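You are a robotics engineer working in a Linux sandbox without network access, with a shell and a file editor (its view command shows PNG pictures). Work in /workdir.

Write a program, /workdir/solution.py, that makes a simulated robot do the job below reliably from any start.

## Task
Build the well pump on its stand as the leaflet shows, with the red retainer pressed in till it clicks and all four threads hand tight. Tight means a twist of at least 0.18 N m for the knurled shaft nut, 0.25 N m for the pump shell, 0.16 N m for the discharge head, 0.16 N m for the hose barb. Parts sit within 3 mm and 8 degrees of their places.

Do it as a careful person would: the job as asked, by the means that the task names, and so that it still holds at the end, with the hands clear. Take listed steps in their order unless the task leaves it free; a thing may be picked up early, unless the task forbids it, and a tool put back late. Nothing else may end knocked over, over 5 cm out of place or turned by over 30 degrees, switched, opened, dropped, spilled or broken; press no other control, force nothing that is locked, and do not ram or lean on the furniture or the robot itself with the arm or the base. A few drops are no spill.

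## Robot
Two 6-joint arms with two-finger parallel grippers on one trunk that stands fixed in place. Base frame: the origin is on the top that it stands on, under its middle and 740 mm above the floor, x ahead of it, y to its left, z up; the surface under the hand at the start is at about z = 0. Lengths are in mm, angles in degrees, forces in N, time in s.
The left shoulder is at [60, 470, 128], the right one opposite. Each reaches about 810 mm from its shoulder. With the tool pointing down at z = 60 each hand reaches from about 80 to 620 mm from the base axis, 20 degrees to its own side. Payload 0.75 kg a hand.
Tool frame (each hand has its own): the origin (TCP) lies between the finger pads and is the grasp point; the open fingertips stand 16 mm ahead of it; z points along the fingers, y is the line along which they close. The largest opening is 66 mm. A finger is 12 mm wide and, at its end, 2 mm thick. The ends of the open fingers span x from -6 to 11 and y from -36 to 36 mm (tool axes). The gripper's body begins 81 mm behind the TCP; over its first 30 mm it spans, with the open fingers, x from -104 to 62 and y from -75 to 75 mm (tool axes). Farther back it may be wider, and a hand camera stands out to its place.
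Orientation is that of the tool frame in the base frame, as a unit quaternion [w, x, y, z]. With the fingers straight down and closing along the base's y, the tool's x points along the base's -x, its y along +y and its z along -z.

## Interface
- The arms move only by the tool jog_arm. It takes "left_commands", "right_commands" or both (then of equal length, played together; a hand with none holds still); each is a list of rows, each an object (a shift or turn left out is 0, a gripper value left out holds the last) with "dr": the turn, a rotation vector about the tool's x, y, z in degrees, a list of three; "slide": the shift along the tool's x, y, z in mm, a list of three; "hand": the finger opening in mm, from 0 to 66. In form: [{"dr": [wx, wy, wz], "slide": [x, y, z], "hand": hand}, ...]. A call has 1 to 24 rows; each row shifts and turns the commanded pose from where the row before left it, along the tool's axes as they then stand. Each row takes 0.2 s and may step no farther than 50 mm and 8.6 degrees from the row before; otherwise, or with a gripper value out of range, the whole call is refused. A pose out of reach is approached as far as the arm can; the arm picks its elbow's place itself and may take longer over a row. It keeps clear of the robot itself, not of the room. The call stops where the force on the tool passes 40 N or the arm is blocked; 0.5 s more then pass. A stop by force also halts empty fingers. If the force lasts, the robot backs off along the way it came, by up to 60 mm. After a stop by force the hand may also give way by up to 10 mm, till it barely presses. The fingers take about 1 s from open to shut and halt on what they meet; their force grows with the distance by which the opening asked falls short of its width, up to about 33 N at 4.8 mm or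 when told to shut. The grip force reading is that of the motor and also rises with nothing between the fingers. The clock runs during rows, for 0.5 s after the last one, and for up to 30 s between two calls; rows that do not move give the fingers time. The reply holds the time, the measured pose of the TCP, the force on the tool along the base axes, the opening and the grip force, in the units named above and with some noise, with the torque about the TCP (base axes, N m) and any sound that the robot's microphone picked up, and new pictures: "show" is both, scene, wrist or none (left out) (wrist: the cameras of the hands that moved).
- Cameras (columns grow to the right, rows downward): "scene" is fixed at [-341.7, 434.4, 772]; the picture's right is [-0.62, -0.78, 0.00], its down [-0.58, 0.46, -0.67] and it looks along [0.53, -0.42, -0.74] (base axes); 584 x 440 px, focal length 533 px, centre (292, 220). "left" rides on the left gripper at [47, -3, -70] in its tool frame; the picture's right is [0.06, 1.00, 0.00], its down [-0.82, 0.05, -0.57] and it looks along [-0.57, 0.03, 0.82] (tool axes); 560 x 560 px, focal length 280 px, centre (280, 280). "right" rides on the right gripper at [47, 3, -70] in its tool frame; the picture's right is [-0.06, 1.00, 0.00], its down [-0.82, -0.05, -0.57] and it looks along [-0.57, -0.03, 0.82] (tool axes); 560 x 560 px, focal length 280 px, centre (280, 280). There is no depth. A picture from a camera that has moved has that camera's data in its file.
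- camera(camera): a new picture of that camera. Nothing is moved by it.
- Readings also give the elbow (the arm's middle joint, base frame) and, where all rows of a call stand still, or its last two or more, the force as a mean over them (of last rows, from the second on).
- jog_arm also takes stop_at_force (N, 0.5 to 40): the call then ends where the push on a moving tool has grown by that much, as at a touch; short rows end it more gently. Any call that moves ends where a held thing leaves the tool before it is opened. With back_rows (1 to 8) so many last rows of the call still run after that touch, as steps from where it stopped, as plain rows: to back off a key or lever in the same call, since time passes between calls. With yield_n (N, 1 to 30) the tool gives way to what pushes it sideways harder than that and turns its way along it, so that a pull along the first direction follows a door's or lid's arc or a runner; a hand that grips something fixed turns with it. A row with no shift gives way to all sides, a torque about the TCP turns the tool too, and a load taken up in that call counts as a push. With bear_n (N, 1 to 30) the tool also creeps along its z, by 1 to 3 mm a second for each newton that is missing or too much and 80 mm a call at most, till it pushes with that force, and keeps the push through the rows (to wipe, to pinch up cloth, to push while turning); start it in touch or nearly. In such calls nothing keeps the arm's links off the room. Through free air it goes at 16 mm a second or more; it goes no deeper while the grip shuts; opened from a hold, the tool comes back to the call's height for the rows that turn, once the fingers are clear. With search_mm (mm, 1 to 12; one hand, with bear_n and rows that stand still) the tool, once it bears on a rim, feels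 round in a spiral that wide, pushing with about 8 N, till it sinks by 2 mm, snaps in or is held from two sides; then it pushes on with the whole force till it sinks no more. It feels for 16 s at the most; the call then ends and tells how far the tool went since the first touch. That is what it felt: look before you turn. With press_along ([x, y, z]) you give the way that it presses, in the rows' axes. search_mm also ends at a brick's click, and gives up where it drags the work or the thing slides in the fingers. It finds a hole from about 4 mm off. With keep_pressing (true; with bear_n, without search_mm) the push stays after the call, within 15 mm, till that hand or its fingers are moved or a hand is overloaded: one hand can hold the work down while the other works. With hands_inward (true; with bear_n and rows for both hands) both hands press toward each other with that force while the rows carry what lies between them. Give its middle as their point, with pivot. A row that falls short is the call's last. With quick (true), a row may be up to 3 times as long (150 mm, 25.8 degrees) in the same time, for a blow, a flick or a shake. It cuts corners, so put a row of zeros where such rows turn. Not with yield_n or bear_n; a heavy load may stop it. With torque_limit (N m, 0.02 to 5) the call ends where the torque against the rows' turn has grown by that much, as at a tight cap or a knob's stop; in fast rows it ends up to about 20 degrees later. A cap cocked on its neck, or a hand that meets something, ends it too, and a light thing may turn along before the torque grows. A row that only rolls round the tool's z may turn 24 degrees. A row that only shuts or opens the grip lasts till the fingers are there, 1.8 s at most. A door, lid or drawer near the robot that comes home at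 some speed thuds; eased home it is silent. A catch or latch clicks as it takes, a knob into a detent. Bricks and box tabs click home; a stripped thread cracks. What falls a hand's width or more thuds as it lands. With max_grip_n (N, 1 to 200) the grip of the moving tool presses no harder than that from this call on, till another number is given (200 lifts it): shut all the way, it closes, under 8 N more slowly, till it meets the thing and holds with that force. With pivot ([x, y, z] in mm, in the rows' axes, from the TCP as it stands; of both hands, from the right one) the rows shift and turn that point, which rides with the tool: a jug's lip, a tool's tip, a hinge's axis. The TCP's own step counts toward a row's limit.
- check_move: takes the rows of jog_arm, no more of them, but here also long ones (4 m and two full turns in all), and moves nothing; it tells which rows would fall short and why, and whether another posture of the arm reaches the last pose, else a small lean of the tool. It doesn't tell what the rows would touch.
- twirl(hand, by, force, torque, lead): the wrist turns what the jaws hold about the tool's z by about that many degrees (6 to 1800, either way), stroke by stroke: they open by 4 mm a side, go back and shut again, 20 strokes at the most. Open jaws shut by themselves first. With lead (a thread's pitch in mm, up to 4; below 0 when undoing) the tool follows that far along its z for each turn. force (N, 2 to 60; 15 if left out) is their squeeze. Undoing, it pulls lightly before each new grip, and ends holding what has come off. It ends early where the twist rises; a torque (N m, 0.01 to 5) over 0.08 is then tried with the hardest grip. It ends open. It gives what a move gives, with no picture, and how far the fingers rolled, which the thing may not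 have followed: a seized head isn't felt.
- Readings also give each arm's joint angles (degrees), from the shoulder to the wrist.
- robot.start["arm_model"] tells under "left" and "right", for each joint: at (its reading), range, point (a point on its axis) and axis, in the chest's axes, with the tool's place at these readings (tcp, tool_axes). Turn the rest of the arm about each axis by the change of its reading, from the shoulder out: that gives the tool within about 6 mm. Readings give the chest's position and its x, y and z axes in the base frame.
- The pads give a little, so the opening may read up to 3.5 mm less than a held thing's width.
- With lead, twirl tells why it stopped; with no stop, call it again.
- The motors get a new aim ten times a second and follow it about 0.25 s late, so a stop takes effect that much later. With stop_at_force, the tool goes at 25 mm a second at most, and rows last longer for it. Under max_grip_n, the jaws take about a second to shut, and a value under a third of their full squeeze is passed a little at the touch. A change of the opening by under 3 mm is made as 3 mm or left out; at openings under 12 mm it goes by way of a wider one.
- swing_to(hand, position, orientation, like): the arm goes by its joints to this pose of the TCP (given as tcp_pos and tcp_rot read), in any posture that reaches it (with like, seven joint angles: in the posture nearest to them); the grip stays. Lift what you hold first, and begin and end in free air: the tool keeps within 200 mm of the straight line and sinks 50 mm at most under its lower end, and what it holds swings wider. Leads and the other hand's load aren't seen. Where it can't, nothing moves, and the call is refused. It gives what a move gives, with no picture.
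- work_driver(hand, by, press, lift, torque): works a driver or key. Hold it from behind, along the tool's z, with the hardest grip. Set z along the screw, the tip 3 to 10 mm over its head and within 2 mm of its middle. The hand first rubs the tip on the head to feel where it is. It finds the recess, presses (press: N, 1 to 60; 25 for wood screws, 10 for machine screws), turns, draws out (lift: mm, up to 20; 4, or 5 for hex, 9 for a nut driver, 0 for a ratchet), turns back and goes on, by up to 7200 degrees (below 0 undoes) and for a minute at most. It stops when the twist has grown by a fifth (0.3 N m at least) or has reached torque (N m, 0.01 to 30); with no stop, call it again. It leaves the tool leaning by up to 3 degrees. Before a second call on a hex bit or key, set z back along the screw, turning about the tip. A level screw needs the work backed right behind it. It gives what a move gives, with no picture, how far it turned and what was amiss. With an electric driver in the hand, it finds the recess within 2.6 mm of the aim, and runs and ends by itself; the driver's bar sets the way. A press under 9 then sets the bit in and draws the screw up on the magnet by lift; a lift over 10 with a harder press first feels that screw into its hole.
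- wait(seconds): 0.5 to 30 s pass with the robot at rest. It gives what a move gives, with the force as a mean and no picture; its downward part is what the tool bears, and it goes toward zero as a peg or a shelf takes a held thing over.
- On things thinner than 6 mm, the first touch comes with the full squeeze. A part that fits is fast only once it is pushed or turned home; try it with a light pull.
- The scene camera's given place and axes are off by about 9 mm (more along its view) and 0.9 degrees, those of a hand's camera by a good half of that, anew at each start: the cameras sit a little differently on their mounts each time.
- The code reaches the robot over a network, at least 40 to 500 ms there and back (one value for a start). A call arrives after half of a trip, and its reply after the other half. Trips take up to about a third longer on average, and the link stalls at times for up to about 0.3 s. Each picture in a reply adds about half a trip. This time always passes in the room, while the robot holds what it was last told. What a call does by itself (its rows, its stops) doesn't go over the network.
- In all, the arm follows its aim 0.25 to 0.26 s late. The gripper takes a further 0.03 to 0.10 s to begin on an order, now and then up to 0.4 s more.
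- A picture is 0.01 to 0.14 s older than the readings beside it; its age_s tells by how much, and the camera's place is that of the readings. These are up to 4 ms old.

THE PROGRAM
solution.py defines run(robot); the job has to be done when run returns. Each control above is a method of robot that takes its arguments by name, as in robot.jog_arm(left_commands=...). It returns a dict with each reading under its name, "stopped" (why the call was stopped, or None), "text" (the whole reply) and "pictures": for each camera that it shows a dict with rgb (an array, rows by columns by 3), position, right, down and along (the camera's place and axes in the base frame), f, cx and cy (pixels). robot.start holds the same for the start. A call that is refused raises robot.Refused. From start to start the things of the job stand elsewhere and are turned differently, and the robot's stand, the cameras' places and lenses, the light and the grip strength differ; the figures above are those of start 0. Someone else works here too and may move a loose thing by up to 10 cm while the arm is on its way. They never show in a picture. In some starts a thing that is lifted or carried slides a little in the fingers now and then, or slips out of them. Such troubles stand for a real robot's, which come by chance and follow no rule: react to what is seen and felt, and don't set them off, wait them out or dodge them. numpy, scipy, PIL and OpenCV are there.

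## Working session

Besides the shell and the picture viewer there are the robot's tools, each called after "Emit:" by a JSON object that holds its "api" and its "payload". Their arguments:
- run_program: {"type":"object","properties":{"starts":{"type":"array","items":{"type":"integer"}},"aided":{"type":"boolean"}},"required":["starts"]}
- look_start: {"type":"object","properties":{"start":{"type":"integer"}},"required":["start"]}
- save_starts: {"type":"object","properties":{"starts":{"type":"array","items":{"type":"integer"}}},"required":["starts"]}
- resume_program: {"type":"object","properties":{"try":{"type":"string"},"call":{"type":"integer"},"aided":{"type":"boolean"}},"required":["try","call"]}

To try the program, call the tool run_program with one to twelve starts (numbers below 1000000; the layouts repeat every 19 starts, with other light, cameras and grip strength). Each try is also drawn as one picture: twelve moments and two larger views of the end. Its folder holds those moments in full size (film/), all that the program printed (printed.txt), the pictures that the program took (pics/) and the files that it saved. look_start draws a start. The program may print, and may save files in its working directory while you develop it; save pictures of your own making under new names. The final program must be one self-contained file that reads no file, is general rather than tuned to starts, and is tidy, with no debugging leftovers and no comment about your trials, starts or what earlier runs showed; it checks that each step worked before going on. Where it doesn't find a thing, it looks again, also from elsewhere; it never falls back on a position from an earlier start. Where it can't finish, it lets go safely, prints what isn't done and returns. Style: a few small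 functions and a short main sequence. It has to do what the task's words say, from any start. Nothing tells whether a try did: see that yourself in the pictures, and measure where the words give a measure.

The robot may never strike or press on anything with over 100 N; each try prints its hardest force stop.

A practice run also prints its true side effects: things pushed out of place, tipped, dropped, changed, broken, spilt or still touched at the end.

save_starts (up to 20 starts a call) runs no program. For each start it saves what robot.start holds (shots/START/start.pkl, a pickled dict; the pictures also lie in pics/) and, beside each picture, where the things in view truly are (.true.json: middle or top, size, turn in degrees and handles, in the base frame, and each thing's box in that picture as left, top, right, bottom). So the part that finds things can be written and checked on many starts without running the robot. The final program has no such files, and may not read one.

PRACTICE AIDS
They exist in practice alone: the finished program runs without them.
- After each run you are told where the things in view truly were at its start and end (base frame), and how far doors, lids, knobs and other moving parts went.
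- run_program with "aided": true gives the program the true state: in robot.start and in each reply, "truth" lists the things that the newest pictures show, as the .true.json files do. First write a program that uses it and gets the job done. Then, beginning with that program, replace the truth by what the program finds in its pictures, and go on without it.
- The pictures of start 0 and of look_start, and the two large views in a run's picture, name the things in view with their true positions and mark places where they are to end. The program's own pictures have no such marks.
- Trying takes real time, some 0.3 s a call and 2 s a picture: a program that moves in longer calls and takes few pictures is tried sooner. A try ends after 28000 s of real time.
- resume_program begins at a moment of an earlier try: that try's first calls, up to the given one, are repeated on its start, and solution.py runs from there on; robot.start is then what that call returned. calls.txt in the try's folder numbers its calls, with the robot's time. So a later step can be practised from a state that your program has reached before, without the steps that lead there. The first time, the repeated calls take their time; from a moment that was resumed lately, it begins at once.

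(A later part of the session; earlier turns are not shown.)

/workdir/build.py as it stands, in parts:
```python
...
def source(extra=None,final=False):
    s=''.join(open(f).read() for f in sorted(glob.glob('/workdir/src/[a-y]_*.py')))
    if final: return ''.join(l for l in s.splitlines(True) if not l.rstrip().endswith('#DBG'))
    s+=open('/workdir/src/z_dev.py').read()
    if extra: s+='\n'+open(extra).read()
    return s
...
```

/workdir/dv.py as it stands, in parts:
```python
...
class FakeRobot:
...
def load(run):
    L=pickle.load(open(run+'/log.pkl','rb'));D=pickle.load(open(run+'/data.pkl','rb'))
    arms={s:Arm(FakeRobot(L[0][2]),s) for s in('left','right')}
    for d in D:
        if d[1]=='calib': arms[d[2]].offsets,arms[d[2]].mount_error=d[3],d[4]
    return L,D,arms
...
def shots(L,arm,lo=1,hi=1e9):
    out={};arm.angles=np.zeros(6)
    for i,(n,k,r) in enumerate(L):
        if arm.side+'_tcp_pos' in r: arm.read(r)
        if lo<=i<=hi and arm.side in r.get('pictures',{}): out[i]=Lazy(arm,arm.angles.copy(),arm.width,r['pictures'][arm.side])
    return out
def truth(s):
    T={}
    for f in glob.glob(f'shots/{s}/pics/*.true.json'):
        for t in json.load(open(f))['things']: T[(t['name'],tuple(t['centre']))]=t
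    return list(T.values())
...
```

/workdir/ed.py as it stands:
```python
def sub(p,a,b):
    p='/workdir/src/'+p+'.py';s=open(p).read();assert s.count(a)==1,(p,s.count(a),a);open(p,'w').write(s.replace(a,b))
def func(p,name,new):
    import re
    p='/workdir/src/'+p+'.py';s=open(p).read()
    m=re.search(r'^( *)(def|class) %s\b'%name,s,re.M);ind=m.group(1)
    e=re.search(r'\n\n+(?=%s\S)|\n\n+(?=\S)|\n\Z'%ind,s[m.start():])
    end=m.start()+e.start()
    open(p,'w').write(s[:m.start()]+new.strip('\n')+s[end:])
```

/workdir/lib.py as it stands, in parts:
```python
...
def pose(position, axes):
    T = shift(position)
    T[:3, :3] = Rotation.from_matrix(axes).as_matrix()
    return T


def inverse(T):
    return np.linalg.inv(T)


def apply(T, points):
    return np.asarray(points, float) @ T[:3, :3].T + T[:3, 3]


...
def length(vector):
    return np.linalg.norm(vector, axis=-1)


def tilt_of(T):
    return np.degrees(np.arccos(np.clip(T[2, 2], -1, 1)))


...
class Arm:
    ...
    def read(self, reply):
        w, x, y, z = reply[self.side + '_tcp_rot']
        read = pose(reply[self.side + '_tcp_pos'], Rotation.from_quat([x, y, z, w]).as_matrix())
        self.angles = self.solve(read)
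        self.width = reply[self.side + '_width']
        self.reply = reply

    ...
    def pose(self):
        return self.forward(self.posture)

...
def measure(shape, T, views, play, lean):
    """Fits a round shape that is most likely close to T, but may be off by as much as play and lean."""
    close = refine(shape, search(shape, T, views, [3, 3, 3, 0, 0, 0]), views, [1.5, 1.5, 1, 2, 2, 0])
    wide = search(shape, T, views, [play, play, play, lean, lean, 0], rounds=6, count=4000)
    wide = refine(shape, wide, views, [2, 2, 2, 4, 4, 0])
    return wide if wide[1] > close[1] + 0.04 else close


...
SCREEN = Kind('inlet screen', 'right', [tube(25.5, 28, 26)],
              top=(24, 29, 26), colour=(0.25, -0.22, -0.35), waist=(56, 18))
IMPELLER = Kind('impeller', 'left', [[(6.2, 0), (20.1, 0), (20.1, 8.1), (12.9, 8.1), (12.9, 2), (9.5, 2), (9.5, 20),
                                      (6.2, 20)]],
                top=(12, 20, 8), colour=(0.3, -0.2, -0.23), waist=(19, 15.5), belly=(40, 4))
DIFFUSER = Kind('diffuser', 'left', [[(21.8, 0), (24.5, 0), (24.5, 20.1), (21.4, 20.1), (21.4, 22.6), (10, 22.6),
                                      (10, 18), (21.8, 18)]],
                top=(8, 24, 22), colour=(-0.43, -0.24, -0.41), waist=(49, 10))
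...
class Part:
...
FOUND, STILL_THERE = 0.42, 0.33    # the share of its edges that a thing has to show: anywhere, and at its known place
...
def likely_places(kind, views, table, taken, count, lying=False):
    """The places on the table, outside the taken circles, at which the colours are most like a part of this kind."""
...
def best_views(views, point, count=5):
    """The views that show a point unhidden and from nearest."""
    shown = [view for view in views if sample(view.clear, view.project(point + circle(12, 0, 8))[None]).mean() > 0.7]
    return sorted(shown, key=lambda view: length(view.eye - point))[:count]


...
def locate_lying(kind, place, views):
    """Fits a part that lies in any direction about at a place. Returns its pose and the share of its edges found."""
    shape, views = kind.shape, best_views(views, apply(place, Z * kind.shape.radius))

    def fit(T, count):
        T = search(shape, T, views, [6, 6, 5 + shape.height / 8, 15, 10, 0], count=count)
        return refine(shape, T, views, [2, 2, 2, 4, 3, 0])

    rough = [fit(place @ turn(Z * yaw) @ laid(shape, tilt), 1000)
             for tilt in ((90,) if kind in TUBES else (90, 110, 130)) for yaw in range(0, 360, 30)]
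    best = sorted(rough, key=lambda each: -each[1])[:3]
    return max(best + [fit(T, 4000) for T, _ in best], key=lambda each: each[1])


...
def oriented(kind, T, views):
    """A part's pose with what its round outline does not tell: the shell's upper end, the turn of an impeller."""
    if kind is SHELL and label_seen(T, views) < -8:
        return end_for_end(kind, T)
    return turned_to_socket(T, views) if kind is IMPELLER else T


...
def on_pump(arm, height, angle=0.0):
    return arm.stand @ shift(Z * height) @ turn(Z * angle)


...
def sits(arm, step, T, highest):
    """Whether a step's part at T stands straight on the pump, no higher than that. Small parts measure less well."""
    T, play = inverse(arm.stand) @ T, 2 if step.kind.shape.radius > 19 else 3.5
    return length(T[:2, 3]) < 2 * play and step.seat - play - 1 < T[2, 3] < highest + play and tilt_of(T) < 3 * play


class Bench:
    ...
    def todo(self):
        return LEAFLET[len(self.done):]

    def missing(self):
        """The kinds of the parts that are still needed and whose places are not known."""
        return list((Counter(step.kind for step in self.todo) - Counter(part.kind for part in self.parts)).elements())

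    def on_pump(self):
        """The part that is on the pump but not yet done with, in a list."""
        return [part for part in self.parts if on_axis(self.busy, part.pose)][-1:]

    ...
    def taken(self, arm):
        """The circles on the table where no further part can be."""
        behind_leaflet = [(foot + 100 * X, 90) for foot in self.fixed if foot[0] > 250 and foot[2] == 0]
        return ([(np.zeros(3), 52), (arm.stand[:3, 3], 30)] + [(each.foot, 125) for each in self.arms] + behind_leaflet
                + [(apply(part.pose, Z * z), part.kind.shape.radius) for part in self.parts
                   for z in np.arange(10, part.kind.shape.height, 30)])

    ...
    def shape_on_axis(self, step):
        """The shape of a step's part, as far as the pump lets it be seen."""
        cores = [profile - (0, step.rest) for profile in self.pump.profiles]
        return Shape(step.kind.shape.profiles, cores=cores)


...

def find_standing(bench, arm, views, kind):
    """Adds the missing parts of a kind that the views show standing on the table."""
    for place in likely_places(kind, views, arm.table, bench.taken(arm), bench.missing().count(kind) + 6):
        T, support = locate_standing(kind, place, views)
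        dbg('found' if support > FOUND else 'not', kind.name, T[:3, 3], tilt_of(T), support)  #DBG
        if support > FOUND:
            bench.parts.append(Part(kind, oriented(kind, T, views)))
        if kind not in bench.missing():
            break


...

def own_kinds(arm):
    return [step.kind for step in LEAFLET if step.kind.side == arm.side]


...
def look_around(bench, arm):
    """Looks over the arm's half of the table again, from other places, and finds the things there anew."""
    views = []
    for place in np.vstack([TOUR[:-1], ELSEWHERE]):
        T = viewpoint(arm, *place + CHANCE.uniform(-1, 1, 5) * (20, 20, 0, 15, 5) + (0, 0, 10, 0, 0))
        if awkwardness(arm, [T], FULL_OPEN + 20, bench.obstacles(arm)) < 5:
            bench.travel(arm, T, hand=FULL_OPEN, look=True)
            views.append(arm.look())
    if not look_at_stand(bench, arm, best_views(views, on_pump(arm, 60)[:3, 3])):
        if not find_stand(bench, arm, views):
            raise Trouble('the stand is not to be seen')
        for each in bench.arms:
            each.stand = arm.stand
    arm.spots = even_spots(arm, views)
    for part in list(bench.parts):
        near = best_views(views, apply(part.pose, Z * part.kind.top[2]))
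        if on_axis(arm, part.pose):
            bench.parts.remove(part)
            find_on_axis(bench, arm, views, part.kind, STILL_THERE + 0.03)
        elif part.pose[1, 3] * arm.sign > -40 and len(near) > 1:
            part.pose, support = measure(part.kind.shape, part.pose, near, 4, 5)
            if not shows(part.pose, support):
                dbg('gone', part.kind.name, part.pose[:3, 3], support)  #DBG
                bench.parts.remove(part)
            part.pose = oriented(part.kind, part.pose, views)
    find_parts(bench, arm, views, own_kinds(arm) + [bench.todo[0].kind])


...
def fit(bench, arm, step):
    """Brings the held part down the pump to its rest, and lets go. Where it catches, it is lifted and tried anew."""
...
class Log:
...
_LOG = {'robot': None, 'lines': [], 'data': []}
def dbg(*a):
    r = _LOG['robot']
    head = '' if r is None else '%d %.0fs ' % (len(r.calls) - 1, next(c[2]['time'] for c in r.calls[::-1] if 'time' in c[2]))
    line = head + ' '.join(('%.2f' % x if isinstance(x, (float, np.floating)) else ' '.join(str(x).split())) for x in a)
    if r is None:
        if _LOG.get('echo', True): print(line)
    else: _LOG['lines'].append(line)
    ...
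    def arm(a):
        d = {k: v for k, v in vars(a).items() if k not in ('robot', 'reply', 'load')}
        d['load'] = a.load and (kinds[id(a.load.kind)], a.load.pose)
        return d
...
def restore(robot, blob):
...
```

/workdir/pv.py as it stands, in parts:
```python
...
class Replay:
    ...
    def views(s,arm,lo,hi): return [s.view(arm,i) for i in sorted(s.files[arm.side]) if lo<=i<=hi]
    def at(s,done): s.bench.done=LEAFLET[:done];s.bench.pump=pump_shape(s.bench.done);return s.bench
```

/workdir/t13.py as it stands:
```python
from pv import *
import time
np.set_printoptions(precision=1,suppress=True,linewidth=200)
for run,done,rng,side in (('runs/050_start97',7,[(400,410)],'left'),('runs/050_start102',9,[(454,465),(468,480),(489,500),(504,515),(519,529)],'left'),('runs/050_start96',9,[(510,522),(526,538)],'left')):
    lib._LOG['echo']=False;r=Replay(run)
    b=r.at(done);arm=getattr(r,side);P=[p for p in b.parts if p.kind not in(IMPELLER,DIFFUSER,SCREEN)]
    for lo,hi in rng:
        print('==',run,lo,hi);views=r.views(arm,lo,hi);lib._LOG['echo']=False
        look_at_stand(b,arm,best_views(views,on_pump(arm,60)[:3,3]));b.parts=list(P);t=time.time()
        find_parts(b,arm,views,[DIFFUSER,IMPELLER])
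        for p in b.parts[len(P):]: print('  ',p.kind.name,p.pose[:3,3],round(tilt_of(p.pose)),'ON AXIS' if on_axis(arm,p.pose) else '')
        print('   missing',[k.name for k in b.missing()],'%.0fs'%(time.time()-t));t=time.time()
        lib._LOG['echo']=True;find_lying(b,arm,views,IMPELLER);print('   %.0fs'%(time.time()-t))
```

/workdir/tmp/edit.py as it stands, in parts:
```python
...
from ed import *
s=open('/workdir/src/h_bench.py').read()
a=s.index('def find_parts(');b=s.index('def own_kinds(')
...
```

```bash
cd /workdir; cat > t15.py <<'E'
from pv import *
np.set_printoptions(precision=0,suppress=True,linewidth=200)
C=(('runs/050_start97',7,[(400,410)],'left'),('runs/050_start96',9,[(510,522)],'left')),(('runs/050_start102',9,[(454,465),(468,480),(489,500)],'left'),)
for run,done,rng,side in C[int(sys.argv[1])]:
    lib._LOG['echo']=False;r=Replay(run)
    b=r.at(done);arm=getattr(r,side);P=[p for p in b.parts if p.kind not in(IMPELLER,DIFFUSER,SCREEN)]
    for lo,hi in rng:
        print('==',run,lo,hi);views=r.views(arm,lo,hi);b.parts=list(P);kind=IMPELLER
        find_standing(b,arm,views,DIFFUSER);find_standing(b,arm,views,IMPELLER)
        feet=b.fixed[(b.fixed[:,0]>250)&(b.fixed[:,2]==0)];front=lambda p:np.interp(p[1],feet[:,1],feet[:,0])-p[0]
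        for place in likely_places(kind,views,arm.table,b.taken(arm),7,True):
            Q,s=locate_lying(kind,place,views);c=apply(Q,Z*kind.shape.height/2)
            print('   sup %.2f best at place %d at fit %d front %4.0f %4.0f z %2.0f tilt %3.0f'%(s,len(best_views(views,apply(place,Z*kind.shape.radius))),len(best_views(views,c)),front(place[:3,3]),front(c),c[2],tilt_of(Q)),c[:2],flush=True)
E
(./py t15.py 0 > tmp/b1.txt 2>&1 &) ; ./py t15.py 1 > tmp/b2.txt 2>&1; cat tmp/b1.txt tmp/b2.txt; grep -A8 "465 left" tmp/a1.txt; grep -c "" tmp/a1.txt; pgrep -f t14.py
```

```text
== runs/050_start97 400 410
   sup 0.60 best at place 1 at fit 1 front  413  416 z 28 tilt  71 [-64. 374.]
   sup 0.40 best at place 5 at fit 5 front    5   -3 z 22 tilt 130 [ 350. -130.]
   sup 0.32 best at place 5 at fit 5 front  188  186 z 27 tilt 120 [ 162. -183.]
   sup 0.43 best at place 5 at fit 5 front    1   -3 z  7 tilt 129 [350.  80.]
   sup 0.43 best at place 5 at fit 5 front    3    5 z 16 tilt 129 [341. -38.]
   sup 0.52 best at place 2 at fit 3 front    7   10 z 19 tilt 129 [340. 213.]
   sup 0.43 best at place 5 at fit 5 front    1    4 z 17 tilt 129 [341.   6.]
== runs/050_start96 510 522
   sup 0.37 best at place 5 at fit 5 front    2   -2 z  5 tilt 121 [326.  91.]
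   sup 0.24 best at place 5 at fit 5 front  229  227 z 20 tilt 144 [ 137. -154.]
   sup 0.40 best at place 5 at fit 5 front    2    3 z 11 tilt 124 [341. -27.]
   sup 0.34 best at place 5 at fit 5 front    1    3 z 12 tilt 124 [334.  12.]
   sup 0.38 best at place 5 at fit 5 front    2   -2 z  5 tilt 121 [330.  67.]
   sup 0.36 best at place 5 at fit 5 front    2    5 z 16 tilt 124 [ 359. -157.]
   sup 0.36 best at place 5 at fit 5 front    4    5 z 12 tilt 125 [ 352. -102.]
== runs/050_start102 454 465
   sup 0.49 best at place 5 at fit 4 front    3   -3 z  7 tilt 134 [387. 110.]
   sup 0.39 best at place 5 at fit 5 front    7    4 z 13 tilt 135 [363.  23.]
   sup 0.52 best at place 5 at fit 5 front    6   -0 z  6 tilt 134 [ 342. -114.]
   sup 0.52 best at place 5 at fit 5 front    6    2 z 12 tilt 134 [357. -16.]
   sup 0.52 best at place 5 at fit 5 front    5   -5 z  6 tilt 135 [385.  93.]
   sup 0.26 best at place 4 at fit 4 front  420  421 z 26 tilt 129 [-44.  75.]
   sup 0.49 best at place 5 at fit 5 front   17   16 z 23 tilt 135 [ 318. -155.]
== runs/050_start102 468 480
   sup 0.42 best at place 5 at fit 5 front    3   -2 z  9 tilt 134 [387. 112.]
   sup 0.46 best at place 5 at fit 5 front    3   -2 z  8 tilt 134 [368.  18.]
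   sup 0.46 best at place 5 at fit 5 front    6   -5 z 19 tilt  50 [ 345. -129.]
   sup 0.40 best at place 5 at fit 5 front    2    5 z 15 tilt 135 [351. -31.]
   sup 0.32 best at place 4 at fit 5 front  418  406 z 27 tilt  77 [-19. 124.]
   sup 0.22 best at place 5 at fit 5 front  411  427 z 22 tilt 112 [-48.  86.]
   sup 0.56 best at place 2 at fit 2 front  457  461 z 30 tilt  69 [-64. 380.]
== runs/050_start102 489 500
   sup 0.29 best at place 4 at fit 4 front  412  433 z 19 tilt 117 [-55.  76.]
   sup 0.36 best at place 5 at fit 5 front  224  213 z 12 tilt 121 [156.  32.]
   sup 0.15 best at place 5 at fit 5 front  103  105 z  9 tilt 121 [273.  77.]
   sup 0.32 best at place 3 at fit 3 front  413  419 z 11 tilt 125 [-48.  42.]
   sup 0.29 best at place 5 at fit 5 front  258  257 z 21 tilt 134 [ 95. -49.]
   sup 0.31 best at place 4 at fit 3 front  384  368 z 19 tilt  66 [12. 86.]
   sup 0.43 best at place 5 at fit 5 front    6   -6 z 16 tilt 136 [ 350. -109.]
== 045_start21 465 left diffuser
   ghost sup 0.37 views 10 best 5 front  120  117 z 33 tilt  96 [231. -15.]
   ghost sup 0.31 views 5 best 3 front  383  372 z 26 tilt 146 [-25. -59.]
   ghost sup 0.48 views 2 best 1 front  410  400 z 30 tilt 124 [-51. 412.]
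   ghost sup 0.33 views 10 best 5 front  129  124 z 33 tilt  96 [220.  11.]
   ghost sup 0.36 views 10 best 5 front    3    2 z 34 tilt 126 [343.  44.]
   ghost sup 0.37 views 3 best 3 front  397  414 z 24 tilt 144 [-67. -73.]
   ghost sup 0.38 views 8 best 5 front  209  201 z 19 tilt 114 [143.  15.]
== 043_start22 28 left nut
71
```

```bash
cd /workdir; pkill -f t14.py; cat > tmp/edit2.py <<'E'
import sys;sys.path.insert(0,'/workdir')
from ed import *
s=open('/workdir/src/h_bench.py').read()
a=s.index('def find_standing(');b=s.index('def own_kinds(')
new='''def find_on_table(bench, arm, views, kind, lying=False):
    """Adds the missing parts of a kind that the views show standing on the table, or lying on it."""
    for place in likely_places(kind, views, arm.table, bench.taken(arm), bench.missing().count(kind) + 6, lying):
        T, support = (locate_lying if lying else locate_standing)(kind, place, views)
        dbg('found' if support > FOUND else 'not', kind.name, T[:3, 3], tilt_of(T), support)  #DBG
        if support > FOUND:
            bench.parts.append(Part(kind, oriented(kind, T, views)))
        if kind not in bench.missing():
            break


def find_on_axis(bench, arm, views, least=FOUND):
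    """Adds the next part if it has come to rest on the pump, where it is most likely in its place."""
    step = bench.todo[0]
    shape, views = bench.shape_on_axis(step), best_views(views, on_pump(arm, step.rest)[:3, 3])
    heights = [step.rest, *np.arange(step.seat, max(step.gates) + 9, 10)]
    fits = [measure(shape, on_pump(arm, z), views, 6, 15) for z in heights]
    for T, support in fits: dbg('on axis', (inverse(arm.stand) @ T)[:3, 3], tilt_of(T), support)  #DBG
    fits = [(T, support) for T, support in fits if support > least and (inverse(arm.stand) @ T)[2, 3] > step.seat - 3]
    if fits:
        T, _ = max(fits, key=lambda fit: fit[1] + 0.05 * sits(arm, step, fit[0], step.rest))
        bench.parts.append(Part(step.kind, oriented(step.kind, T, views)))


def find_parts(bench, arm, views, kinds):
    """Adds the missing parts of these kinds that the views show: standing, else on the pump, else lying."""
    for kind in (kind for kind in PLAINEST_FIRST if kind in kinds):
        if kind in bench.missing():
            find_on_table(bench, arm, views, kind)
        if kind in bench.missing() and kind is bench.todo[0].kind:
            find_on_axis(bench, arm, views)
        if kind in bench.missing():
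            find_on_table(bench, arm, views, kind, lying=True)


'''
open('/workdir/src/h_bench.py','w').write(s[:a]+new+s[b:])
sub('h_bench','find_on_axis(bench, arm, views, part.kind, STILL_THERE + 0.03)','find_on_axis(bench, arm, views, STILL_THERE + 0.03)')
sub('h_bench','(foot + 100 * X, 90)','(foot + 100 * X, 100)')
sub('f_find','''apply(place, Z * kind.shape.radius))

''','''apply(place, Z * kind.shape.radius))
    if len(views) < 2:    # in a single view, any straight edge looks like a part's side
        return place, 0.0

''')
E
python tmp/edit2.py && python - <<'E'
import sys;sys.path.insert(0,'/workdir')
import build
open('/workdir/lib.py','w').write(build.source())
E
diff -r bak/src_049 src; cat > t16.py <<'E'
"""survey replays of the final runs with the present code, against the saved truth"""
from pv import *
np.set_printoptions(precision=0,suppress=True,linewidth=200)
lib._LOG['echo']=False
for run in sys.argv[1:]:
    c='tmp/pv_%s.pkl'%run.split('/')[-1]
    if os.path.exists(c): os.remove(c)
    r=Replay(run);b=r.bench;n=run.split('start')[-1];T=truth(n)
    feet=b.fixed[(b.fixed[:,0]>250)&(b.fixed[:,2]==0)];front=lambda p:np.interp(p[1],feet[:,1],feet[:,0])-p[0]
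    errs=[]
    for p in b.parts:
        true=np.array([x['centre'] for x in T if p.kind.name.split()[-1] in x['name']]).reshape(-1,3)
        c=apply(p.pose,Z*p.kind.shape.height/2);errs.append(length(true-c).min() if len(true) else -1)
    print(run,'missing',[k.name for k in b.missing()],'errs',np.array(errs),'min front %.0f'%min(front(p.pose[:3,3]) for p in b.parts),flush=True)
E
(./py t16.py runs/049_start{82,87,88,94,80,85} > tmp/c1.txt 2>&1 &); ./py t16.py runs/050_start{96,95,97,98,100,102} > tmp/c2.txt 2>&1; sleep 15; cat tmp/c1.txt tmp/c2.txt
```

```text
diff -r bak/src_049/f_find.py src/f_find.py
95a96,97
>     if len(views) < 2:    # in a single view, any straight edge looks like a part's side
>         return place, 0.0
diff -r bak/src_049/h_bench.py src/h_bench.py
91c91
<         behind_leaflet = [(foot + 100 * X, 90) for foot in self.fixed if foot[0] > 250 and foot[2] == 0]
---
>         behind_leaflet = [(foot + 100 * X, 100) for foot in self.fixed if foot[0] > 250 and foot[2] == 0]
133,144c133,141
< def find_parts(bench, arm, views, kinds):
<     """Adds the missing parts of these kinds that the views show, standing or else lying."""
<     for kind in (kind for kind in PLAINEST_FIRST if kind in kinds):
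<         for lying in (False, True):
<             count = bench.missing().count(kind)
<             for place in likely_places(kind, views, arm.table, bench.taken(arm), count + 6, lying) if count else ():
<                 T, support = (locate_lying if lying else locate_standing)(kind, place, views)
<                 dbg('found' if support > FOUND else 'not', kind.name, T[:3, 3], tilt_of(T), support)  #DBG
<                 if support > FOUND:
<                     bench.parts.append(Part(kind, oriented(kind, T, views)))
<                 if kind not in bench.missing():
<                     break
---
> def find_on_table(bench, arm, views, kind, lying=False):
>     """Adds the missing parts of a kind that the views show standing on the table, or lying on it."""
>     for place in likely_places(kind, views, arm.table, bench.taken(arm), bench.missing().count(kind) + 6, lying):
>         T, support = (locate_lying if lying else locate_standing)(kind, place, views)
>         dbg('found' if support > FOUND else 'not', kind.name, T[:3, 3], tilt_of(T), support)  #DBG
>         if support > FOUND:
>             bench.parts.append(Part(kind, oriented(kind, T, views)))
>         if kind not in bench.missing():
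>             break
147c144
< def find_on_axis(bench, arm, views):
---
> def find_on_axis(bench, arm, views, least=FOUND):
153,157c150,153
<     fits = [(support + 0.05 * sits(arm, step, T, step.rest), T) for T, support in fits
<             if (inverse(arm.stand) @ T)[2, 3] > step.seat - 3]
<     support, T = max(fits, key=lambda fit: fit[0], default=(0, None))
<     if fits: dbg('on axis', (inverse(arm.stand) @ T)[:3, 3], tilt_of(T), support)  #DBG
<     if support > FOUND + 0.02:
---
>     for T, support in fits: dbg('on axis', (inverse(arm.stand) @ T)[:3, 3], tilt_of(T), support)  #DBG
>     fits = [(T, support) for T, support in fits if support > least and (inverse(arm.stand) @ T)[2, 3] > step.seat - 3]
>     if fits:
>         T, _ = max(fits, key=lambda fit: fit[1] + 0.05 * sits(arm, step, fit[0], step.rest))
160a157,167
> def find_parts(bench, arm, views, kinds):
>     """Adds the missing parts of these kinds that the views show: standing, else on the pump, else lying."""
>     for kind in (kind for kind in PLAINEST_FIRST if kind in kinds):
>         if kind in bench.missing():
>             find_on_table(bench, arm, views, kind)
>         if kind in bench.missing() and kind is bench.todo[0].kind:
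>             find_on_axis(bench, arm, views)
>         if kind in bench.missing():
>             find_on_table(bench, arm, views, kind, lying=True)
> 
> 
211a219
>             find_on_axis(bench, arm, views, STILL_THERE + 0.03)
219,220d226
<     if bench.todo[0].kind in bench.missing():
<         find_on_axis(bench, arm, views)
diff -r bak/src_049/j_build.py src/j_build.py
113a114
>             look_at_work(bench, arm)
runs/049_start82 missing [] errs [-1. -1. -1.  4.  4.  5.  4.  5.  3.  4.  3.  2.  3.  3.  2.  4.  1.  3.] min front 114
runs/049_start87 missing [] errs [-1. -1. -1.  3.  4.  4.  2.  2.  1.  2.  1.  2.  2.  3.  3.  3.  4.  1.] min front 64
runs/049_start88 missing [] errs [-1. -1. -1.  6.  5.  3.  7.  8.  5.  6.  6.  5.  6.  4.  6.  3.  3.  5.] min front 16
runs/049_start94 missing [] errs [-1. -1. -1.  0.  1.  1.  5.  5.  4.  4.  4.  3.  4.  5.  1.  3.  2.  3.] min front 70
runs/049_start80 missing [] errs [-1. -1. -1.  5.  5.  3.  1.  1.  1.  1.  1.  1.  1.  1.  1.  1.  1.  1.] min front 37
runs/049_start85 missing [] errs [-1. -1. -1.  3.  2.  1.  3.  2.  3.  3.  2.  1.  2.  2.  2.  2.  1.  2.] min front 44
runs/050_start96 missing [] errs [-1. -1. -1.  2.  3.  2.  5.  6.  4.  5.  4.  3.  4.  5.  4.  4.  3.  3.] min front 68
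runs/050_start95 missing [] errs [-1. -1. -1.  2.  3.  2.  2.  1.  1.  2.  2.  1.  1.  1.  1.  1.  1.  1.] min front 51
runs/050_start97 missing [] errs [-1. -1. -1.  5.  6.  4.  5.  5.  4.  4.  3.  4.  5.  6.  5.  5.  5.  4.] min front 75
runs/050_start98 missing [] errs [-1. -1. -1.  2.  2.  3.  5.  4.  4.  4.  4.  3.  3.  4.  4.  3.  3.  3.] min front 71
runs/050_start100 missing [] errs [-1. -1. -1.  5.  5.  6.  5.  6.  5.  4.  5.  2.  3.  4.  3.  4.  3.  4.] min front -44
runs/050_start102 missing [] errs [ 3. -1. -1.  3.  3.  1.  3.  2.  2.  4.  2. 57.  2.  3.  3.  3.  2.  2.] min front 87
```

```bash
cd /workdir; cat > t17.py <<'E'
from dv import *
np.set_printoptions(precision=0,suppress=True,linewidth=200)
rows=[]
for f in glob.glob('tmp/pv_*.pkl'):
    A,fixed,P=pickle.load(open(f,'rb'));rows.append((int(re.findall(r'start(\d+)',f)[0]),fixed,P))
for run in glob.glob('runs/04[016]_start*'):
    try: D=pickle.load(open(run+'/data.pkl','rb'))
    except Exception: continue
    st=[d for d in D if d[1]=='state']
    if st: s=pickle.loads(st[0][3]);rows.append((int(run.split('start')[-1]),s['fixed'],s['parts']))
for n,fixed,P in sorted(rows,key=lambda r:(r[0]%19,r[0])):
    feet=fixed[(fixed[:,0]>250)&(fixed[:,2]==0)];out=[]
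    for back,reach in((100,90),(100,100),(20,20)):
        m=[(length(feet[:,:2]+(back,0)-apply(T,Z*getattr(lib,k).shape.height/2)[:2]).min()-reach-0.5*getattr(lib,k).top[1],k) for k,T in P];out.append('%4.0f %-8s'%min(m))
    print(n%19,n,*out)
E
./py t17.py
```

```text
0 38   50 DIFFUSER   40 DIFFUSER   42 DIFFUSER
0 57   49 DIFFUSER   39 DIFFUSER   41 DIFFUSER
0 95   52 DIFFUSER   42 DIFFUSER   44 DIFFUSER
1 20   66 DIFFUSER   56 DIFFUSER   57 DIFFUSER
1 39   66 DIFFUSER   56 DIFFUSER   57 DIFFUSER
1 58   65 DIFFUSER   55 DIFFUSER   56 DIFFUSER
1 96   65 DIFFUSER   55 DIFFUSER   56 DIFFUSER
2 21   79 DIFFUSER   69 DIFFUSER   74 DIFFUSER
2 40   82 DIFFUSER   72 DIFFUSER   79 DIFFUSER
2 59   79 DIFFUSER   69 DIFFUSER   75 DIFFUSER
2 97   80 DIFFUSER   70 DIFFUSER   77 DIFFUSER
3 41   70 DIFFUSER   60 DIFFUSER   61 DIFFUSER
3 60   69 DIFFUSER   59 DIFFUSER   61 DIFFUSER
3 98   69 DIFFUSER   59 DIFFUSER   59 DIFFUSER
4 42   54 DIFFUSER   44 DIFFUSER   44 DIFFUSER
4 61   51 DIFFUSER   41 DIFFUSER   42 DIFFUSER
4 80   54 DIFFUSER   44 DIFFUSER   44 DIFFUSER
5 43   -6 DIFFUSER  -16 DIFFUSER   54 DIFFUSER
5 62   -1 DIFFUSER  -11 DIFFUSER   59 DIFFUSER
5 100   -0 DIFFUSER  -10 DIFFUSER   57 DIFFUSER
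6 44  105 BARB       95 BARB       95 BARB    
6 63  109 BARB       99 BARB       99 BARB    
6 82  110 BARB      100 BARB      101 BARB    
7 45   81 SHELL      71 SHELL      71 SHELL   
7 64   76 SHELL      66 SHELL      67 SHELL   
7 102   80 SHELL      70 SHELL      71 SHELL   
9 85   89 DIFFUSER   79 DIFFUSER   83 DIFFUSER
11 30  102 BARB       92 BARB       93 BARB    
11 49  100 BARB       90 BARB       90 BARB    
11 87  100 BARB       90 BARB       90 BARB    
12 50   50 DIFFUSER   40 DIFFUSER   40 DIFFUSER
12 88   51 DIFFUSER   41 DIFFUSER   41 DIFFUSER
14 33   88 DIFFUSER   78 DIFFUSER   78 DIFFUSER
15 34   93 DIFFUSER   83 DIFFUSER   83 DIFFUSER
16 35   68 DIFFUSER   58 DIFFUSER   58 DIFFUSER
16 54   70 DIFFUSER   60 DIFFUSER   60 DIFFUSER
17 36   75 DIFFUSER   65 DIFFUSER   66 DIFFUSER
18 37   99 DIFFUSER   89 DIFFUSER   89 DIFFUSER
18 56   99 DIFFUSER   89 DIFFUSER   89 DIFFUSER
18 94   98 DIFFUSER   88 DIFFUSER   88 DIFFUSER
```

```bash
cd /workdir; python - <<'E'
import sys;sys.path.insert(0,'/workdir')
from ed import *
sub('h_bench','''        behind_leaflet = [(foot + 100 * X, 100) for foot in self.fixed if foot[0] > 250 and foot[2] == 0]
''','''        behind_leaflet = [(foot + back * X, reach) for foot in self.fixed if foot[0] > 250 and foot[2] == 0
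                          for back, reach in ((20, 20), (100, 75))]
''')
import build
open('/workdir/lib.py','w').write(build.source())
E
cat > t18.py <<'E'
"""survey replays of dev runs with the present code, against what the run found"""
from dv import *
np.set_printoptions(precision=0,suppress=True,linewidth=200)
for run in sys.argv[1:]:
    L=pickle.load(open(run+'/log.pkl','rb'));D=pickle.load(open(run+'/data.pkl','rb'))
    st=[d for d in D if d[1]=='state'][0];b=restore(FakeRobot(L[0][2]),st[3]);old=b.parts;b.parts=[];nots=[]
    lib.dbg=lambda *a:nots.append('%s %.2f'%(a[1][-5:],a[-1])) if a[0]=='not' else None
    for arm in b.arms:
        sh=shots(L,arm,1,st[0]);views=[sh[i]() for i in sorted(sh)[:10]]
        find_parts(b,arm,views,own_kinds(arm))
    err=max(min([length(apply(p.pose,Z*p.kind.shape.height/2)-apply(q.pose,Z*q.kind.shape.height/2)) for q in b.parts if q.kind is p.kind]+[999]) for p in old)
    print(run,int(run.split('start')[-1])%19,'missing',[k.name for k in b.missing()],'err %.1f'%err,nots,flush=True)
E
ls -d runs/039_* runs/040_* | tr '\n' ' '
(./py t18.py runs/041_start{38,39,40,41,42,43,44,45,49,50,54,56} runs/039_start* > tmp/c1.txt 2>&1 &); ./py t18.py runs/046_start{57,58,59,60,61,62,63,64} runs/040_start* runs/045_start24 > tmp/c2.txt 2>&1; sleep 30; cat tmp/c1.txt tmp/c2.txt
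```

```text
runs/039_start26 runs/039_start27 runs/039_start28 runs/039_start29 runs/039_start31 runs/039_start32 runs/040_start20 runs/040_start21 runs/040_start30 runs/040_start33 runs/040_start34 runs/040_start35 runs/040_start36 runs/040_start37 runs/041_start38 0 missing [] err 0.2 []
runs/041_start39 1 missing [] err 0.3 ['shell 0.24', 'shell 0.09', 'shell 0.13', 'shell 0.09', 'shell 0.19', 'shell 0.20']
runs/041_start40 2 missing [] err 2.3 []
runs/041_start41 3 missing [] err 1.0 []
runs/041_start42 4 missing [] err 0.3 []
runs/041_start43 5 missing [] err 1.5 []
runs/041_start44 6 missing [] err 0.4 ['shell 0.21', 'shell 0.22']
runs/041_start45 7 missing [] err 0.2 []
runs/041_start49 11 missing [] err 1.1 ['shell 0.15', 'shell 0.20', 'shell 0.17', 'shell 0.17']
runs/041_start50 12 missing [] err 0.2 ['shell 0.19', 'shell 0.18', 'shell 0.14']
runs/041_start54 16 missing [] err 0.4 []
runs/041_start56 18 missing [] err 0.4 ['shell 0.24', 'shell 0.39', 'shell 0.26', 'shell 0.00', 'shell 0.22', 'shell 0.19']
runs/039_start26 7 missing [] err 1.8 []
runs/039_start27 8 missing [] err 0.3 []
runs/039_start28 9 missing ['retainer'] err 999.0 ['ainer 0.36', 'ainer 0.28']
runs/039_start29 10 missing [] err 0.9 []
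runs/039_start31 12 missing [] err 1.7 ['shell 0.20', 'shell 0.20', 'shell 0.22']
runs/039_start32 13 missing [] err 0.3 []
runs/046_start57 0 missing [] err 0.3 []
runs/046_start58 1 missing [] err 0.1 ['shell 0.16', 'shell 0.28', 'shell 0.35', 'shell 0.11', 'shell 0.14']
runs/046_start59 2 missing [] err 0.8 []
runs/046_start60 3 missing [] err 0.1 []
runs/046_start61 4 missing [] err 0.2 []
runs/046_start62 5 missing [] err 1.5 []
runs/046_start63 6 missing [] err 1.0 ['shell 0.20', 'shell 0.25']
runs/046_start64 7 missing [] err 0.7 []
runs/040_start20 1 missing [] err 0.2 ['shell 0.16', 'shell 0.23', 'shell 0.15', 'shell 0.12', 'shell 0.10', 'shell 0.22']
runs/040_start21 2 missing [] err 1.3 []
runs/040_start30 11 missing [] err 1.1 ['shell 0.23', 'shell 0.22', 'shell 0.12']
runs/040_start33 14 missing ['hose barb'] err 1.2 [' barb 0.37', ' barb 0.24']
runs/040_start34 15 missing ['shaft nut'] err 999.0 ['t nut 0.22', 't nut 0.20', 't nut 0.24', 't nut 0.23', 't nut 0.41']
runs/040_start35 16 missing [] err 0.5 []
runs/040_start36 17 missing [] err 0.3 []
runs/040_start37 18 missing [] err 0.6 ['shell 0.21', 'shell 0.16', 'shell 0.17', 'shell 0.17', 'shell 0.00', 'shell 0.14']
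runs/045_start24 5 missing [] err 999.0 []
```

```bash
cd /workdir; for r in 039_start28 040_start33 040_start34; do echo == $r; awk '/=====/{exit} /retainer|barb|nut|TROUBLE|gone/' runs/$r/dbg.txt | cut -c1-110; done; mkdir -p tmp/old; cp lib_old.py tmp/old/lib.py; cp dv.py t18.py tmp/old/; cat py; cd tmp/old; ln -sfn /workdir/runs runs; OMP_NUM_THREADS=1 python t18.py runs/039_start28 runs/040_start33 runs/040_start34
```

```text
== 039_start28
12 37s found retainer [ -2.57 -251.97 7.83] 30.04 0.66
12 37s found hose barb [ 202.42 -174.65 10.53] 0.00 0.51
22 73s found shaft nut [-11.12 146.64 8.26] 0.00 0.52
== 040_start33
12 34s found retainer [ -2.21 -289.47 8.67] 0.00 0.77
12 34s not hose barb [ 164.4 -345.86 3.35] 0.00 0.37
12 34s not hose barb [ 187.45 -371.23 28.29] 72.84 0.16
22 70s found shaft nut [-42.09 158.46 8.13] 0.00 0.68
35 117s not hose barb [ 164.17 -346.91 0.23] 0.00 0.41
35 117s not hose barb [ 187.69 -346.68 44.38] 102.82 0.22
== 040_start34
12 32s found retainer [ -0.55 -316.11 6.6 ] 24.50 0.69
12 32s found hose barb [ 209.21 -177.81 9.29] 0.00 0.55
22 66s not shaft nut [186.47 -33.99 6.43] 0.00 0.22
22 66s not shaft nut [205.67 -42.7 9.35] 0.00 0.20
22 66s not shaft nut [173.34 -39.77 16.55] 101.95 0.22
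22 66s not shaft nut [224.87 -31.8 30.07] 99.51 0.19
22 66s not shaft nut [ 200.33 -159.87 28.43] 90.19 0.39
33 112s found shaft nut [-10.13 119.87 9.6 ] 0.00 0.45
#!/bin/sh
PYTHONPATH=$PYTHONPATH:/workdir OMP_NUM_THREADS=1 exec python "$@"
runs/039_start28 9 missing [] err 0.4 []
runs/040_start33 14 missing ['hose barb'] err 1.2 [' barb 0.35', ' barb 0.30']
runs/040_start34 15 missing ['shaft nut'] err 999.0 ['t nut 0.22', 't nut 0.20', 't nut 0.22', 't nut 0.25', 't nut 0.41']
```

```bash
cd /workdir; cat src/b_arm.py src/g_plan.py | grep -v '#DBG'
```

```text
# ---------------------------------------------------------------- arms

STIFFNESS = np.array([1.15, 3.3, 3.4, 1.15, 1.75, 0.3])   # N m per degree
PADS = np.array([3, 0, 11.0])   # where the fingers hold a thing, tool frame
FULL_OPEN = 66.0
BERTH = 175.0    # the robot may refuse to bring a hand nearer than this to the foot of its arm
STILL = {'slide': [0, 0, 0]}


def row_for(move):
    return {'slide': move[:3, 3].tolist(), 'dr': turn_of(move).tolist()}


class Arm:
    """One arm. Its true joint angles are the read ones plus offsets that calibrate() finds."""

    def __init__(self, robot, side):
        self.robot, self.side = robot, side
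        self.sign = 1 if side == 'left' else -1
        model = robot.start['arm_model'][side]
        points = np.array(model['point'] + [model['tcp']]) + robot.start['chest position'][2] * Z
        self.shoulder, self.foot = points[1], points[1] * (1, 1, 0)
        self.links = length(np.diff(points[[1, 3, 5, 7]], axis=0))
        self.offsets, self.mount_error = np.zeros(6), np.eye(4)
        self.lag, self.push = np.zeros((2, 6))  # the command's lead for friction and for pressing
        self.load = None    # the part in the fingers, its pose in the tool frame
        self.stand, self.table, self.spots = np.eye(4), None, []    # the stand, the table's colour and its even spots
        self.heard = ''
        self.read(robot.start)
        self.command = self.angles - self.sag(self.angles)

    def chain(self, angles):
        """The poses of the elbow, the wrist and the tool."""
        upper, fore, hand = (shift(Z * link) for link in self.links)
        elbow = shift(self.shoulder) @ turn(Z * angles[0]) @ turn(Y * angles[1]) @ upper
        wrist = elbow @ turn(Y * angles[2]) @ fore
        return elbow, wrist, wrist @ turn(Z * angles[3]) @ turn(Y * angles[4]) @ turn(Z * angles[5]) @ hand

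    def forward(self, angles):
        return self.chain(angles)[2]

    def solve(self, T):
        """The joint angles for a tool pose, elbow up; beyond reach the arm is stretched."""
        upper, fore, hand = self.links
        wrist = T[:3, 3] - hand * T[:3, 2] - self.shoulder
        span = np.clip(length(wrist), abs(upper - fore) + 0.01, upper + fore - 0.01)
        bend = np.arccos((span ** 2 - upper ** 2 - fore ** 2) / (2 * upper * fore))
        lean = np.arctan2(length(wrist[:2]), wrist[2]) - np.arctan2(fore * np.sin(bend), upper + fore * np.cos(bend))
        arm = np.r_[yaw_of(wrist), np.degrees([lean, bend])]
        R = (turn(Z * arm[0]) @ turn(Y * (arm[1] + arm[2]))).T @ T
        return np.r_[arm, yaw_of(R[:, 2]), tilt_of(R), yaw_of([-R[2, 0], R[2, 1]])]

    @staticmethod
    def sag(angles):
        """How far the shoulder and the elbow give way under the arm's weight."""
        upper, fore = np.sin(np.radians([angles[1], angles[1] + angles[2]]))
        return np.array([0, 0.75 * upper + 0.55 * fore, 0.65 * fore, 0, 0, 0])

    def stiction(self, angles):
        """How far each joint trails its command; the shoulder the more, the more it bears."""
        return np.array([0.25, 0.15 + 0.55 * abs(self.sag(angles)[1]), 0.46, 0.16, 0.16, 0.3])

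    def read(self, reply):
        w, x, y, z = reply[self.side + '_tcp_rot']
        read = pose(reply[self.side + '_tcp_pos'], Rotation.from_quat([x, y, z, w]).as_matrix())
        self.angles = self.solve(read)
        self.width = reply[self.side + '_width']
        self.reply = reply

    @property
    def posture(self):
        return self.angles + self.offsets

    @property
    def pose(self):
        return self.forward(self.posture)

    def give(self, angles):
        """For each newton that the fingers press down with: how far each joint gives way, and how far they do."""
        heights = [apply(self.forward(angles + step), PADS)[2] for step in np.vstack([np.zeros(6), 0.1 * np.eye(6)])]
        drop = (heights[0] - np.array(heights[1:])) / 0.1
        joints = np.degrees(drop) / 1000 / STIFFNESS
        return joints, joints @ drop

    def rows(self, path, force=0.0):
        """The rows for a path of true joint angles, each joint led ahead by what it trails and gives way."""
        rows, last = [], self.posture
        for angles in path:
            moving = abs(angles - last) > 0.04
            self.lag = np.where(moving, self.stiction(angles) * np.sign(angles - last), self.lag)
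            last = np.where(moving, angles, last)
            aim = np.where(moving, angles - self.offsets - self.sag(angles) + self.lag, self.command - self.push)
            self.push = force * self.give(angles)[0] if force else np.zeros(6)
            rows += self.rows_to(aim + self.push)
        return rows

    def rows_to(self, command):
        """The row that leads the command to these angles, or several where one would be too long."""
        move = inverse(self.forward(self.command)) @ self.forward(command)
        if length(move[:3, 3]) > 49 or length(turn_of(move)) > 8.4:
            return self.rows_to((self.command + command) / 2) + self.rows_to(command)
        self.command = command
        return [row_for(move)]

    def reaches(self, T):
        """Whether the robot will go to this pose and a little beyond: it keeps a wide berth round its own body."""
        angles = self.solve(shift(0.05 * (self.foot - T[:3, 3]) - 5 * Z) @ T)
        poses = [self.forward(each) for each in np.linspace(self.command, angles - self.offsets - self.sag(angles), 13)]
        rows = [row_for(inverse(a) @ b) for a, b in zip(poses, poses[1:])]
        try:
            return 'last pose' not in self.robot.check_move(**{self.side + '_commands': rows})['text']
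        except self.robot.Refused:
            return False

    def forget_command(self):
        self.command, self.lag, self.push = self.angles, np.zeros(6), np.zeros(6)

    def learn_command(self, joints=True):
        """Takes it that nothing but their friction and weight keeps these joints from their command."""
        self.command = np.where(joints, self.angles - self.sag(self.angles) + self.lag, self.command)
        self.push = np.zeros(6)

    def jog(self, rows, look=False, **options):
        """Plays rows. Returns False if they were cut short."""
        for first in range(0, len(rows), 24):
            show = 'wrist' if look and first + 24 >= len(rows) else 'none'
            try:
                reply = self.robot.jog_arm(**{self.side + '_commands': rows[first:first + 24]}, show=show, **options)
            except self.robot.Refused as refusal:
                self.forget_command()
                raise Trouble('a move was refused (%s)' % refusal) from refusal
            self.read(reply)
            self.heard += str(reply.get('heard') or '')
            if reply['stopped'] or 'out of reach' in reply['text']:
                self.forget_command()
                if self.load and 'left the tool' in (reply['stopped'] or ''):
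                    raise Trouble('the %s slipped out of the fingers' % self.load.kind.name)
                return False
        return True

    def line(self, *poses, step=30.0):
        """Joint angles along straight lines through the poses."""
        path = []
        for start, end in zip((self.pose,) + poses, poses):
            way = gap(start, end)
            count = int(np.ceil(max(length(way[:3]) / step, length(way[3:]) / 6, 0.01)))
            path += [self.solve(nudged(start, way * (k + 1) / count)) for k in range(count)]
        return path

    def sweep(self, end, start=None, fine=1):
        """Joint angles on the direct way to other joint angles."""
        start = self.posture if start is None else start
        probes = [self.forward(angles) for angles in np.linspace(start, end, 9)]
        steps = np.array([gap(a, b) for a, b in zip(probes, probes[1:])])
        count = int(np.ceil(8 * fine * max(length(steps[:, :3]).max() / 38, length(steps[:, 3:]).max() / 7, 0.01)))
        return list(np.linspace(start, end, count + 1)[1:])

    def follow(self, path, hand=None, look=False):
        """Moves through free air, and learns from where the joints come to rest how far they are off their command."""
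        before, rows = self.angles, self.rows(path) + [STILL] * (1 + look)
        if hand is not None:
            rows[0] = dict(rows[0], hand=float(hand))
        if not self.jog(rows, look):
            raise Trouble('the %s arm was held up' % self.side)
        moved = self.angles - before
        self.learn_command((moved * np.sign(self.lag) > 0.15) | (abs(moved) > 2))

    def go(self, *poses, step=30.0, **options):
        self.follow(self.line(*poses, step=step), **options)

    def feel(self, T, force=0.0, step=3.0, **options):
        """Moves slowly to a pose while the fingers may touch something, or press down on it with a force."""
        return self.jog(self.rows(self.line(T, step=step), force) + [STILL] * 2, **options)

    def trim(self, T, point=(0, 0, 0), tolerance=(1, 1, 4), tries=4):
        """Brings a point of the tool to where it is at T. Small steps are left to the wrist, which sticks least."""
        def miss(angles):
            there = self.forward(angles)
            return np.r_[(apply(T, point) - apply(there, point)) / tolerance, gap(there, T)[3:] * 0.3]

        for _ in range(tries):
            angles = self.posture
            if length(miss(angles)[:3]) < 1:
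                return
            J = np.array([miss(angles) - miss(angles + d) for d in np.eye(6)[3:]]).T
            angles[3:] += np.linalg.lstsq(J, miss(angles), rcond=None)[0]
            self.follow([angles if length(miss(angles)) < 0.8 else self.solve(T)])

    def settle(self, force=0.0):
        """Lets the arm rest where it is, pressing down with this force and no more."""
        self.lag, self.push = np.zeros(6), force * self.give(self.angles)[0]
        steps = np.linspace(self.command, self.angles - self.sag(self.angles) + self.push, 4)[1:]
        self.jog([row for command in steps for row in self.rows_to(command)] + [STILL])

    def roll(self, angle, sink=0.0, **options):
        """Turns the last joint alone, while the tool goes ahead by sink. Returns False if that was cut short."""
        count = int(abs(angle) / 23.5) + 1
        self.command = self.solve(self.forward(self.command) @ shift(Z * sink) @ turn(Z * angle))
        return self.jog([{'dr': [0, 0, angle / count], 'slide': [0, 0, sink / count]}] * count + [STILL] * 2, **options)

    def grip(self, opening, force=200):
        self.jog([{'hand': float(opening)}, STILL], max_grip_n=force)

    @property
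    def pressure(self):
        """The force with which the tool presses down."""
        return self.reply[self.side + '_contact_force'][2]

    @property
    def twist(self):
        """The torque with which the tool turns clockwise, seen from above."""
        return self.reply[self.side + '_ft_torque'][2]

    @property
    def clicked(self):
        """Whether a catch was heard to take, and not to come out again."""
        return max(self.heard.rfind('snap'), self.heard.rfind('click')) > self.heard.rfind('pop')

    def shot(self):
        """The joint angles, the opening and the hand camera's picture of this moment."""
        if self.side not in self.reply.get('pictures', {}):
            self.reply = dict(self.reply, pictures=self.robot.camera(camera=self.side)['pictures'])
        return self.angles, self.width, self.reply['pictures'][self.side]

    def look(self):
        return View(self, *self.shot())


# ---------------------------------------------------------------- room to move

GRIPPER = np.array([[[-30, -80, -115], [30, 80, -76]], [[25, -14, -125], [62, 14, -68]],
                    [[-110, -32, -150], [-30, 32, -84]], [[-42, -45, -240], [42, 45, -115]]])    # boxes, tool frame
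GRIPPER_CORNERS = np.array([[box[i, 0], box[j, 1], box[k, 2]] for box in GRIPPER for i, j, k in np.ndindex(2, 2, 2)])
WALL = 498    # the left elbow meets a wall beyond this y


def robot_surface(arms):
    """Points all over the trunk and the feet of the arms."""
    foot = [circle(r, z, 24) for r, z in ((50, 8), (50, 28), (50, 47), (45, 68), (33, 88), (33, 108))]
    neck = [circle(24, z, 10) - X * 0.3 * (z - 110) for z in range(125, 480, 20)]
    bases = [circle(r, z, 30) + arm.foot
             for arm in arms for r, z in ((98, 15), (70, 45), (65, 75), (60, 110), (55, 145))]
    return np.vstack(foot + neck + bases)


def slack(arm, angles):
    """How many degrees a posture is from a joint's end, the wrist's dead point, full stretch and the wall."""
    elbow = arm.chain(angles)[0]
    return min(168 - abs(angles[[0, 3, 5]]).max(), 75 - angles[1], angles[2] - 14, 158 - angles[2],
               angles[4] - 14, 120 - angles[4], (WALL - elbow[1, 3]) / 5)


def room(arm, angles, opening, points, load=None):
    """How far the arm and its load keep from the points and the table, beyond what each of its parts needs."""
    _, wrist, T = arm.chain(angles)
    local = apply(inverse(T), points)
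    local = local[length(local + 80 * Z) < 260]
    body = np.maximum(GRIPPER[:, 0] - local[:, None], local[:, None] - GRIPPER[:, 1]).max(2)
    back, aside = 15.5 - local[:, 2], abs(local[:, 1]) - opening / 2
    fingers = np.max([abs(local[:, 0] - 3) - 5 - 0.3 * back, -aside, aside - 2 - 0.42 * back, -back, back - 92], axis=0)
    forearm = apply(inverse(wrist), points)
    forearm[:, 2] -= np.clip(forearm[:, 2], -arm.links[1], 0)
    gaps = [body.min(initial=99) - 6, fingers.min(initial=99) - 2, length(forearm).min() - 48,
            apply(T, GRIPPER_CORNERS)[:, 2].min() - 16]
    if load:
        shape, held = load.kind.shape, apply(inverse(load.pose), local)
        outside = [length(held[:, :2]) - shape.radius, -held[:, 2], held[:, 2] - shape.height]
        gaps.append(np.max(outside, axis=0).min(initial=99))
    return min(gaps)


def route(arm, goal, points):
    """A way from where the arm is to a posture, clear of the points: the direct one, or one by way of others."""
    start = arm.posture
    tips = np.vstack([PADS + 5 * Z] + ([arm.load.hull()] if arm.load else []))

    def clear(angles):
        T = arm.forward(angles)
        return min(room(arm, angles, arm.width, points, arm.load), apply(T, tips)[:, 2].min() - 8,
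                   length(T[:3, 3] - arm.foot) - BERTH + 15)

    ends = [(arm.forward(angles), clear(angles)) for angles in (start, goal)]
    least = min(slack(arm, start), slack(arm, goal), 0) - 0.5

    def passable(angles, margin):
        away = [length(gap(end, arm.forward(angles))) for end, _ in ends]
        needed = min(margin, *(there - 2 + margin / 150 * far for (_, there), far in zip(ends, away)))
        return slack(arm, angles) >= least and clear(angles) >= needed

    for margin in (22, 15, 9):
        for attempt in range(250):
            stops = [start]
            for share in np.sort(CHANCE.uniform(-0.1, 1.1, min(attempt, 1 + attempt % 2)).clip(0, 1)):
                step = np.r_[CHANCE.normal(0, 0.4, 2), CHANCE.uniform(0, 1), CHANCE.normal(0, 0.06, 3)]
                between = arm.forward(start + share * (goal - start))
                stops.append(arm.solve(nudged(between, step * min(40 + 4 * attempt, 260))))
            legs = list(zip(stops, stops[1:] + [goal]))
            if all(passable(angles, margin) for angles in stops[1:]):
                if all(passable(angles, margin) for a, b in legs for angles in arm.sweep(b, a, fine=2)):
                    return [angles for a, b in legs for angles in arm.sweep(b, a) + [b]][:-1]
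    raise Trouble('there is no free way for the %s arm' % arm.side)


def awkwardness(arm, poses, opening, points, load=None):
    """What it costs to stand in each of these poses; infinite where the arm cannot."""
    cost = 0
    for T in poses:
        angles = arm.solve(T)
        free = slack(arm, angles)
        space = room(arm, angles, opening, points, load) if free > 0 else -1
        if space < 0:
            return np.inf
        cost = max(cost, 12 / (2 + space) + 20 / (3 + free) + (abs(angles[3]) + abs(angles[5])) / 200)
    return cost
```

```bash
cd /workdir; sed -i 's/lib._LOG\[.echo.\]=True;find_lying.*/lib._LOG["echo"]=False/' t13.py; ./py t13.py
```

```text
== runs/050_start97 400 410
   diffuser [167.3 308.8  10.1] 0 
   diffuser [306.4 177.2  29.3] 168 
   impeller [ 26.9 328.   10.2] 0 
   impeller [186.4 -30.8 146.9] 2 ON AXIS
   missing [] 12s
== runs/050_start102 454 465
   diffuser [175.3 297.7   8.2] 0 
   impeller [144.4 -29.6 147.5] 4 ON AXIS
   missing [] 8s
== runs/050_start102 468 480
   diffuser [175.2 297.7   9.3] 0 
   impeller [144.3 -28.6 148.4] 4 ON AXIS
   missing [] 9s
== runs/050_start102 489 500
   diffuser [175.2 297.7   8.6] 0 
   impeller [144.3 -28.9 148.1] 4 ON AXIS
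   missing [] 7s
== runs/050_start102 504 515
   diffuser [175.3 297.8   8.6] 0 
   impeller [144.2 -27.4 149. ] 5 ON AXIS
   missing [] 7s
== runs/050_start102 519 529
   diffuser [175.3 297.7   9.2] 0 
   impeller [144.3 -28.3 148.4] 5 ON AXIS
   missing [] 7s
== runs/050_start96 510 522
   diffuser [232.2 359.2   5. ] 11 
   impeller [157.3 -10.9 144.7] 1 ON AXIS
   missing [] 8s
== runs/050_start96 526 538
   diffuser [232.3 359.    5.8] 12 
   impeller [157.  -10.3 144.8] 0 ON AXIS
   missing [] 8s
```

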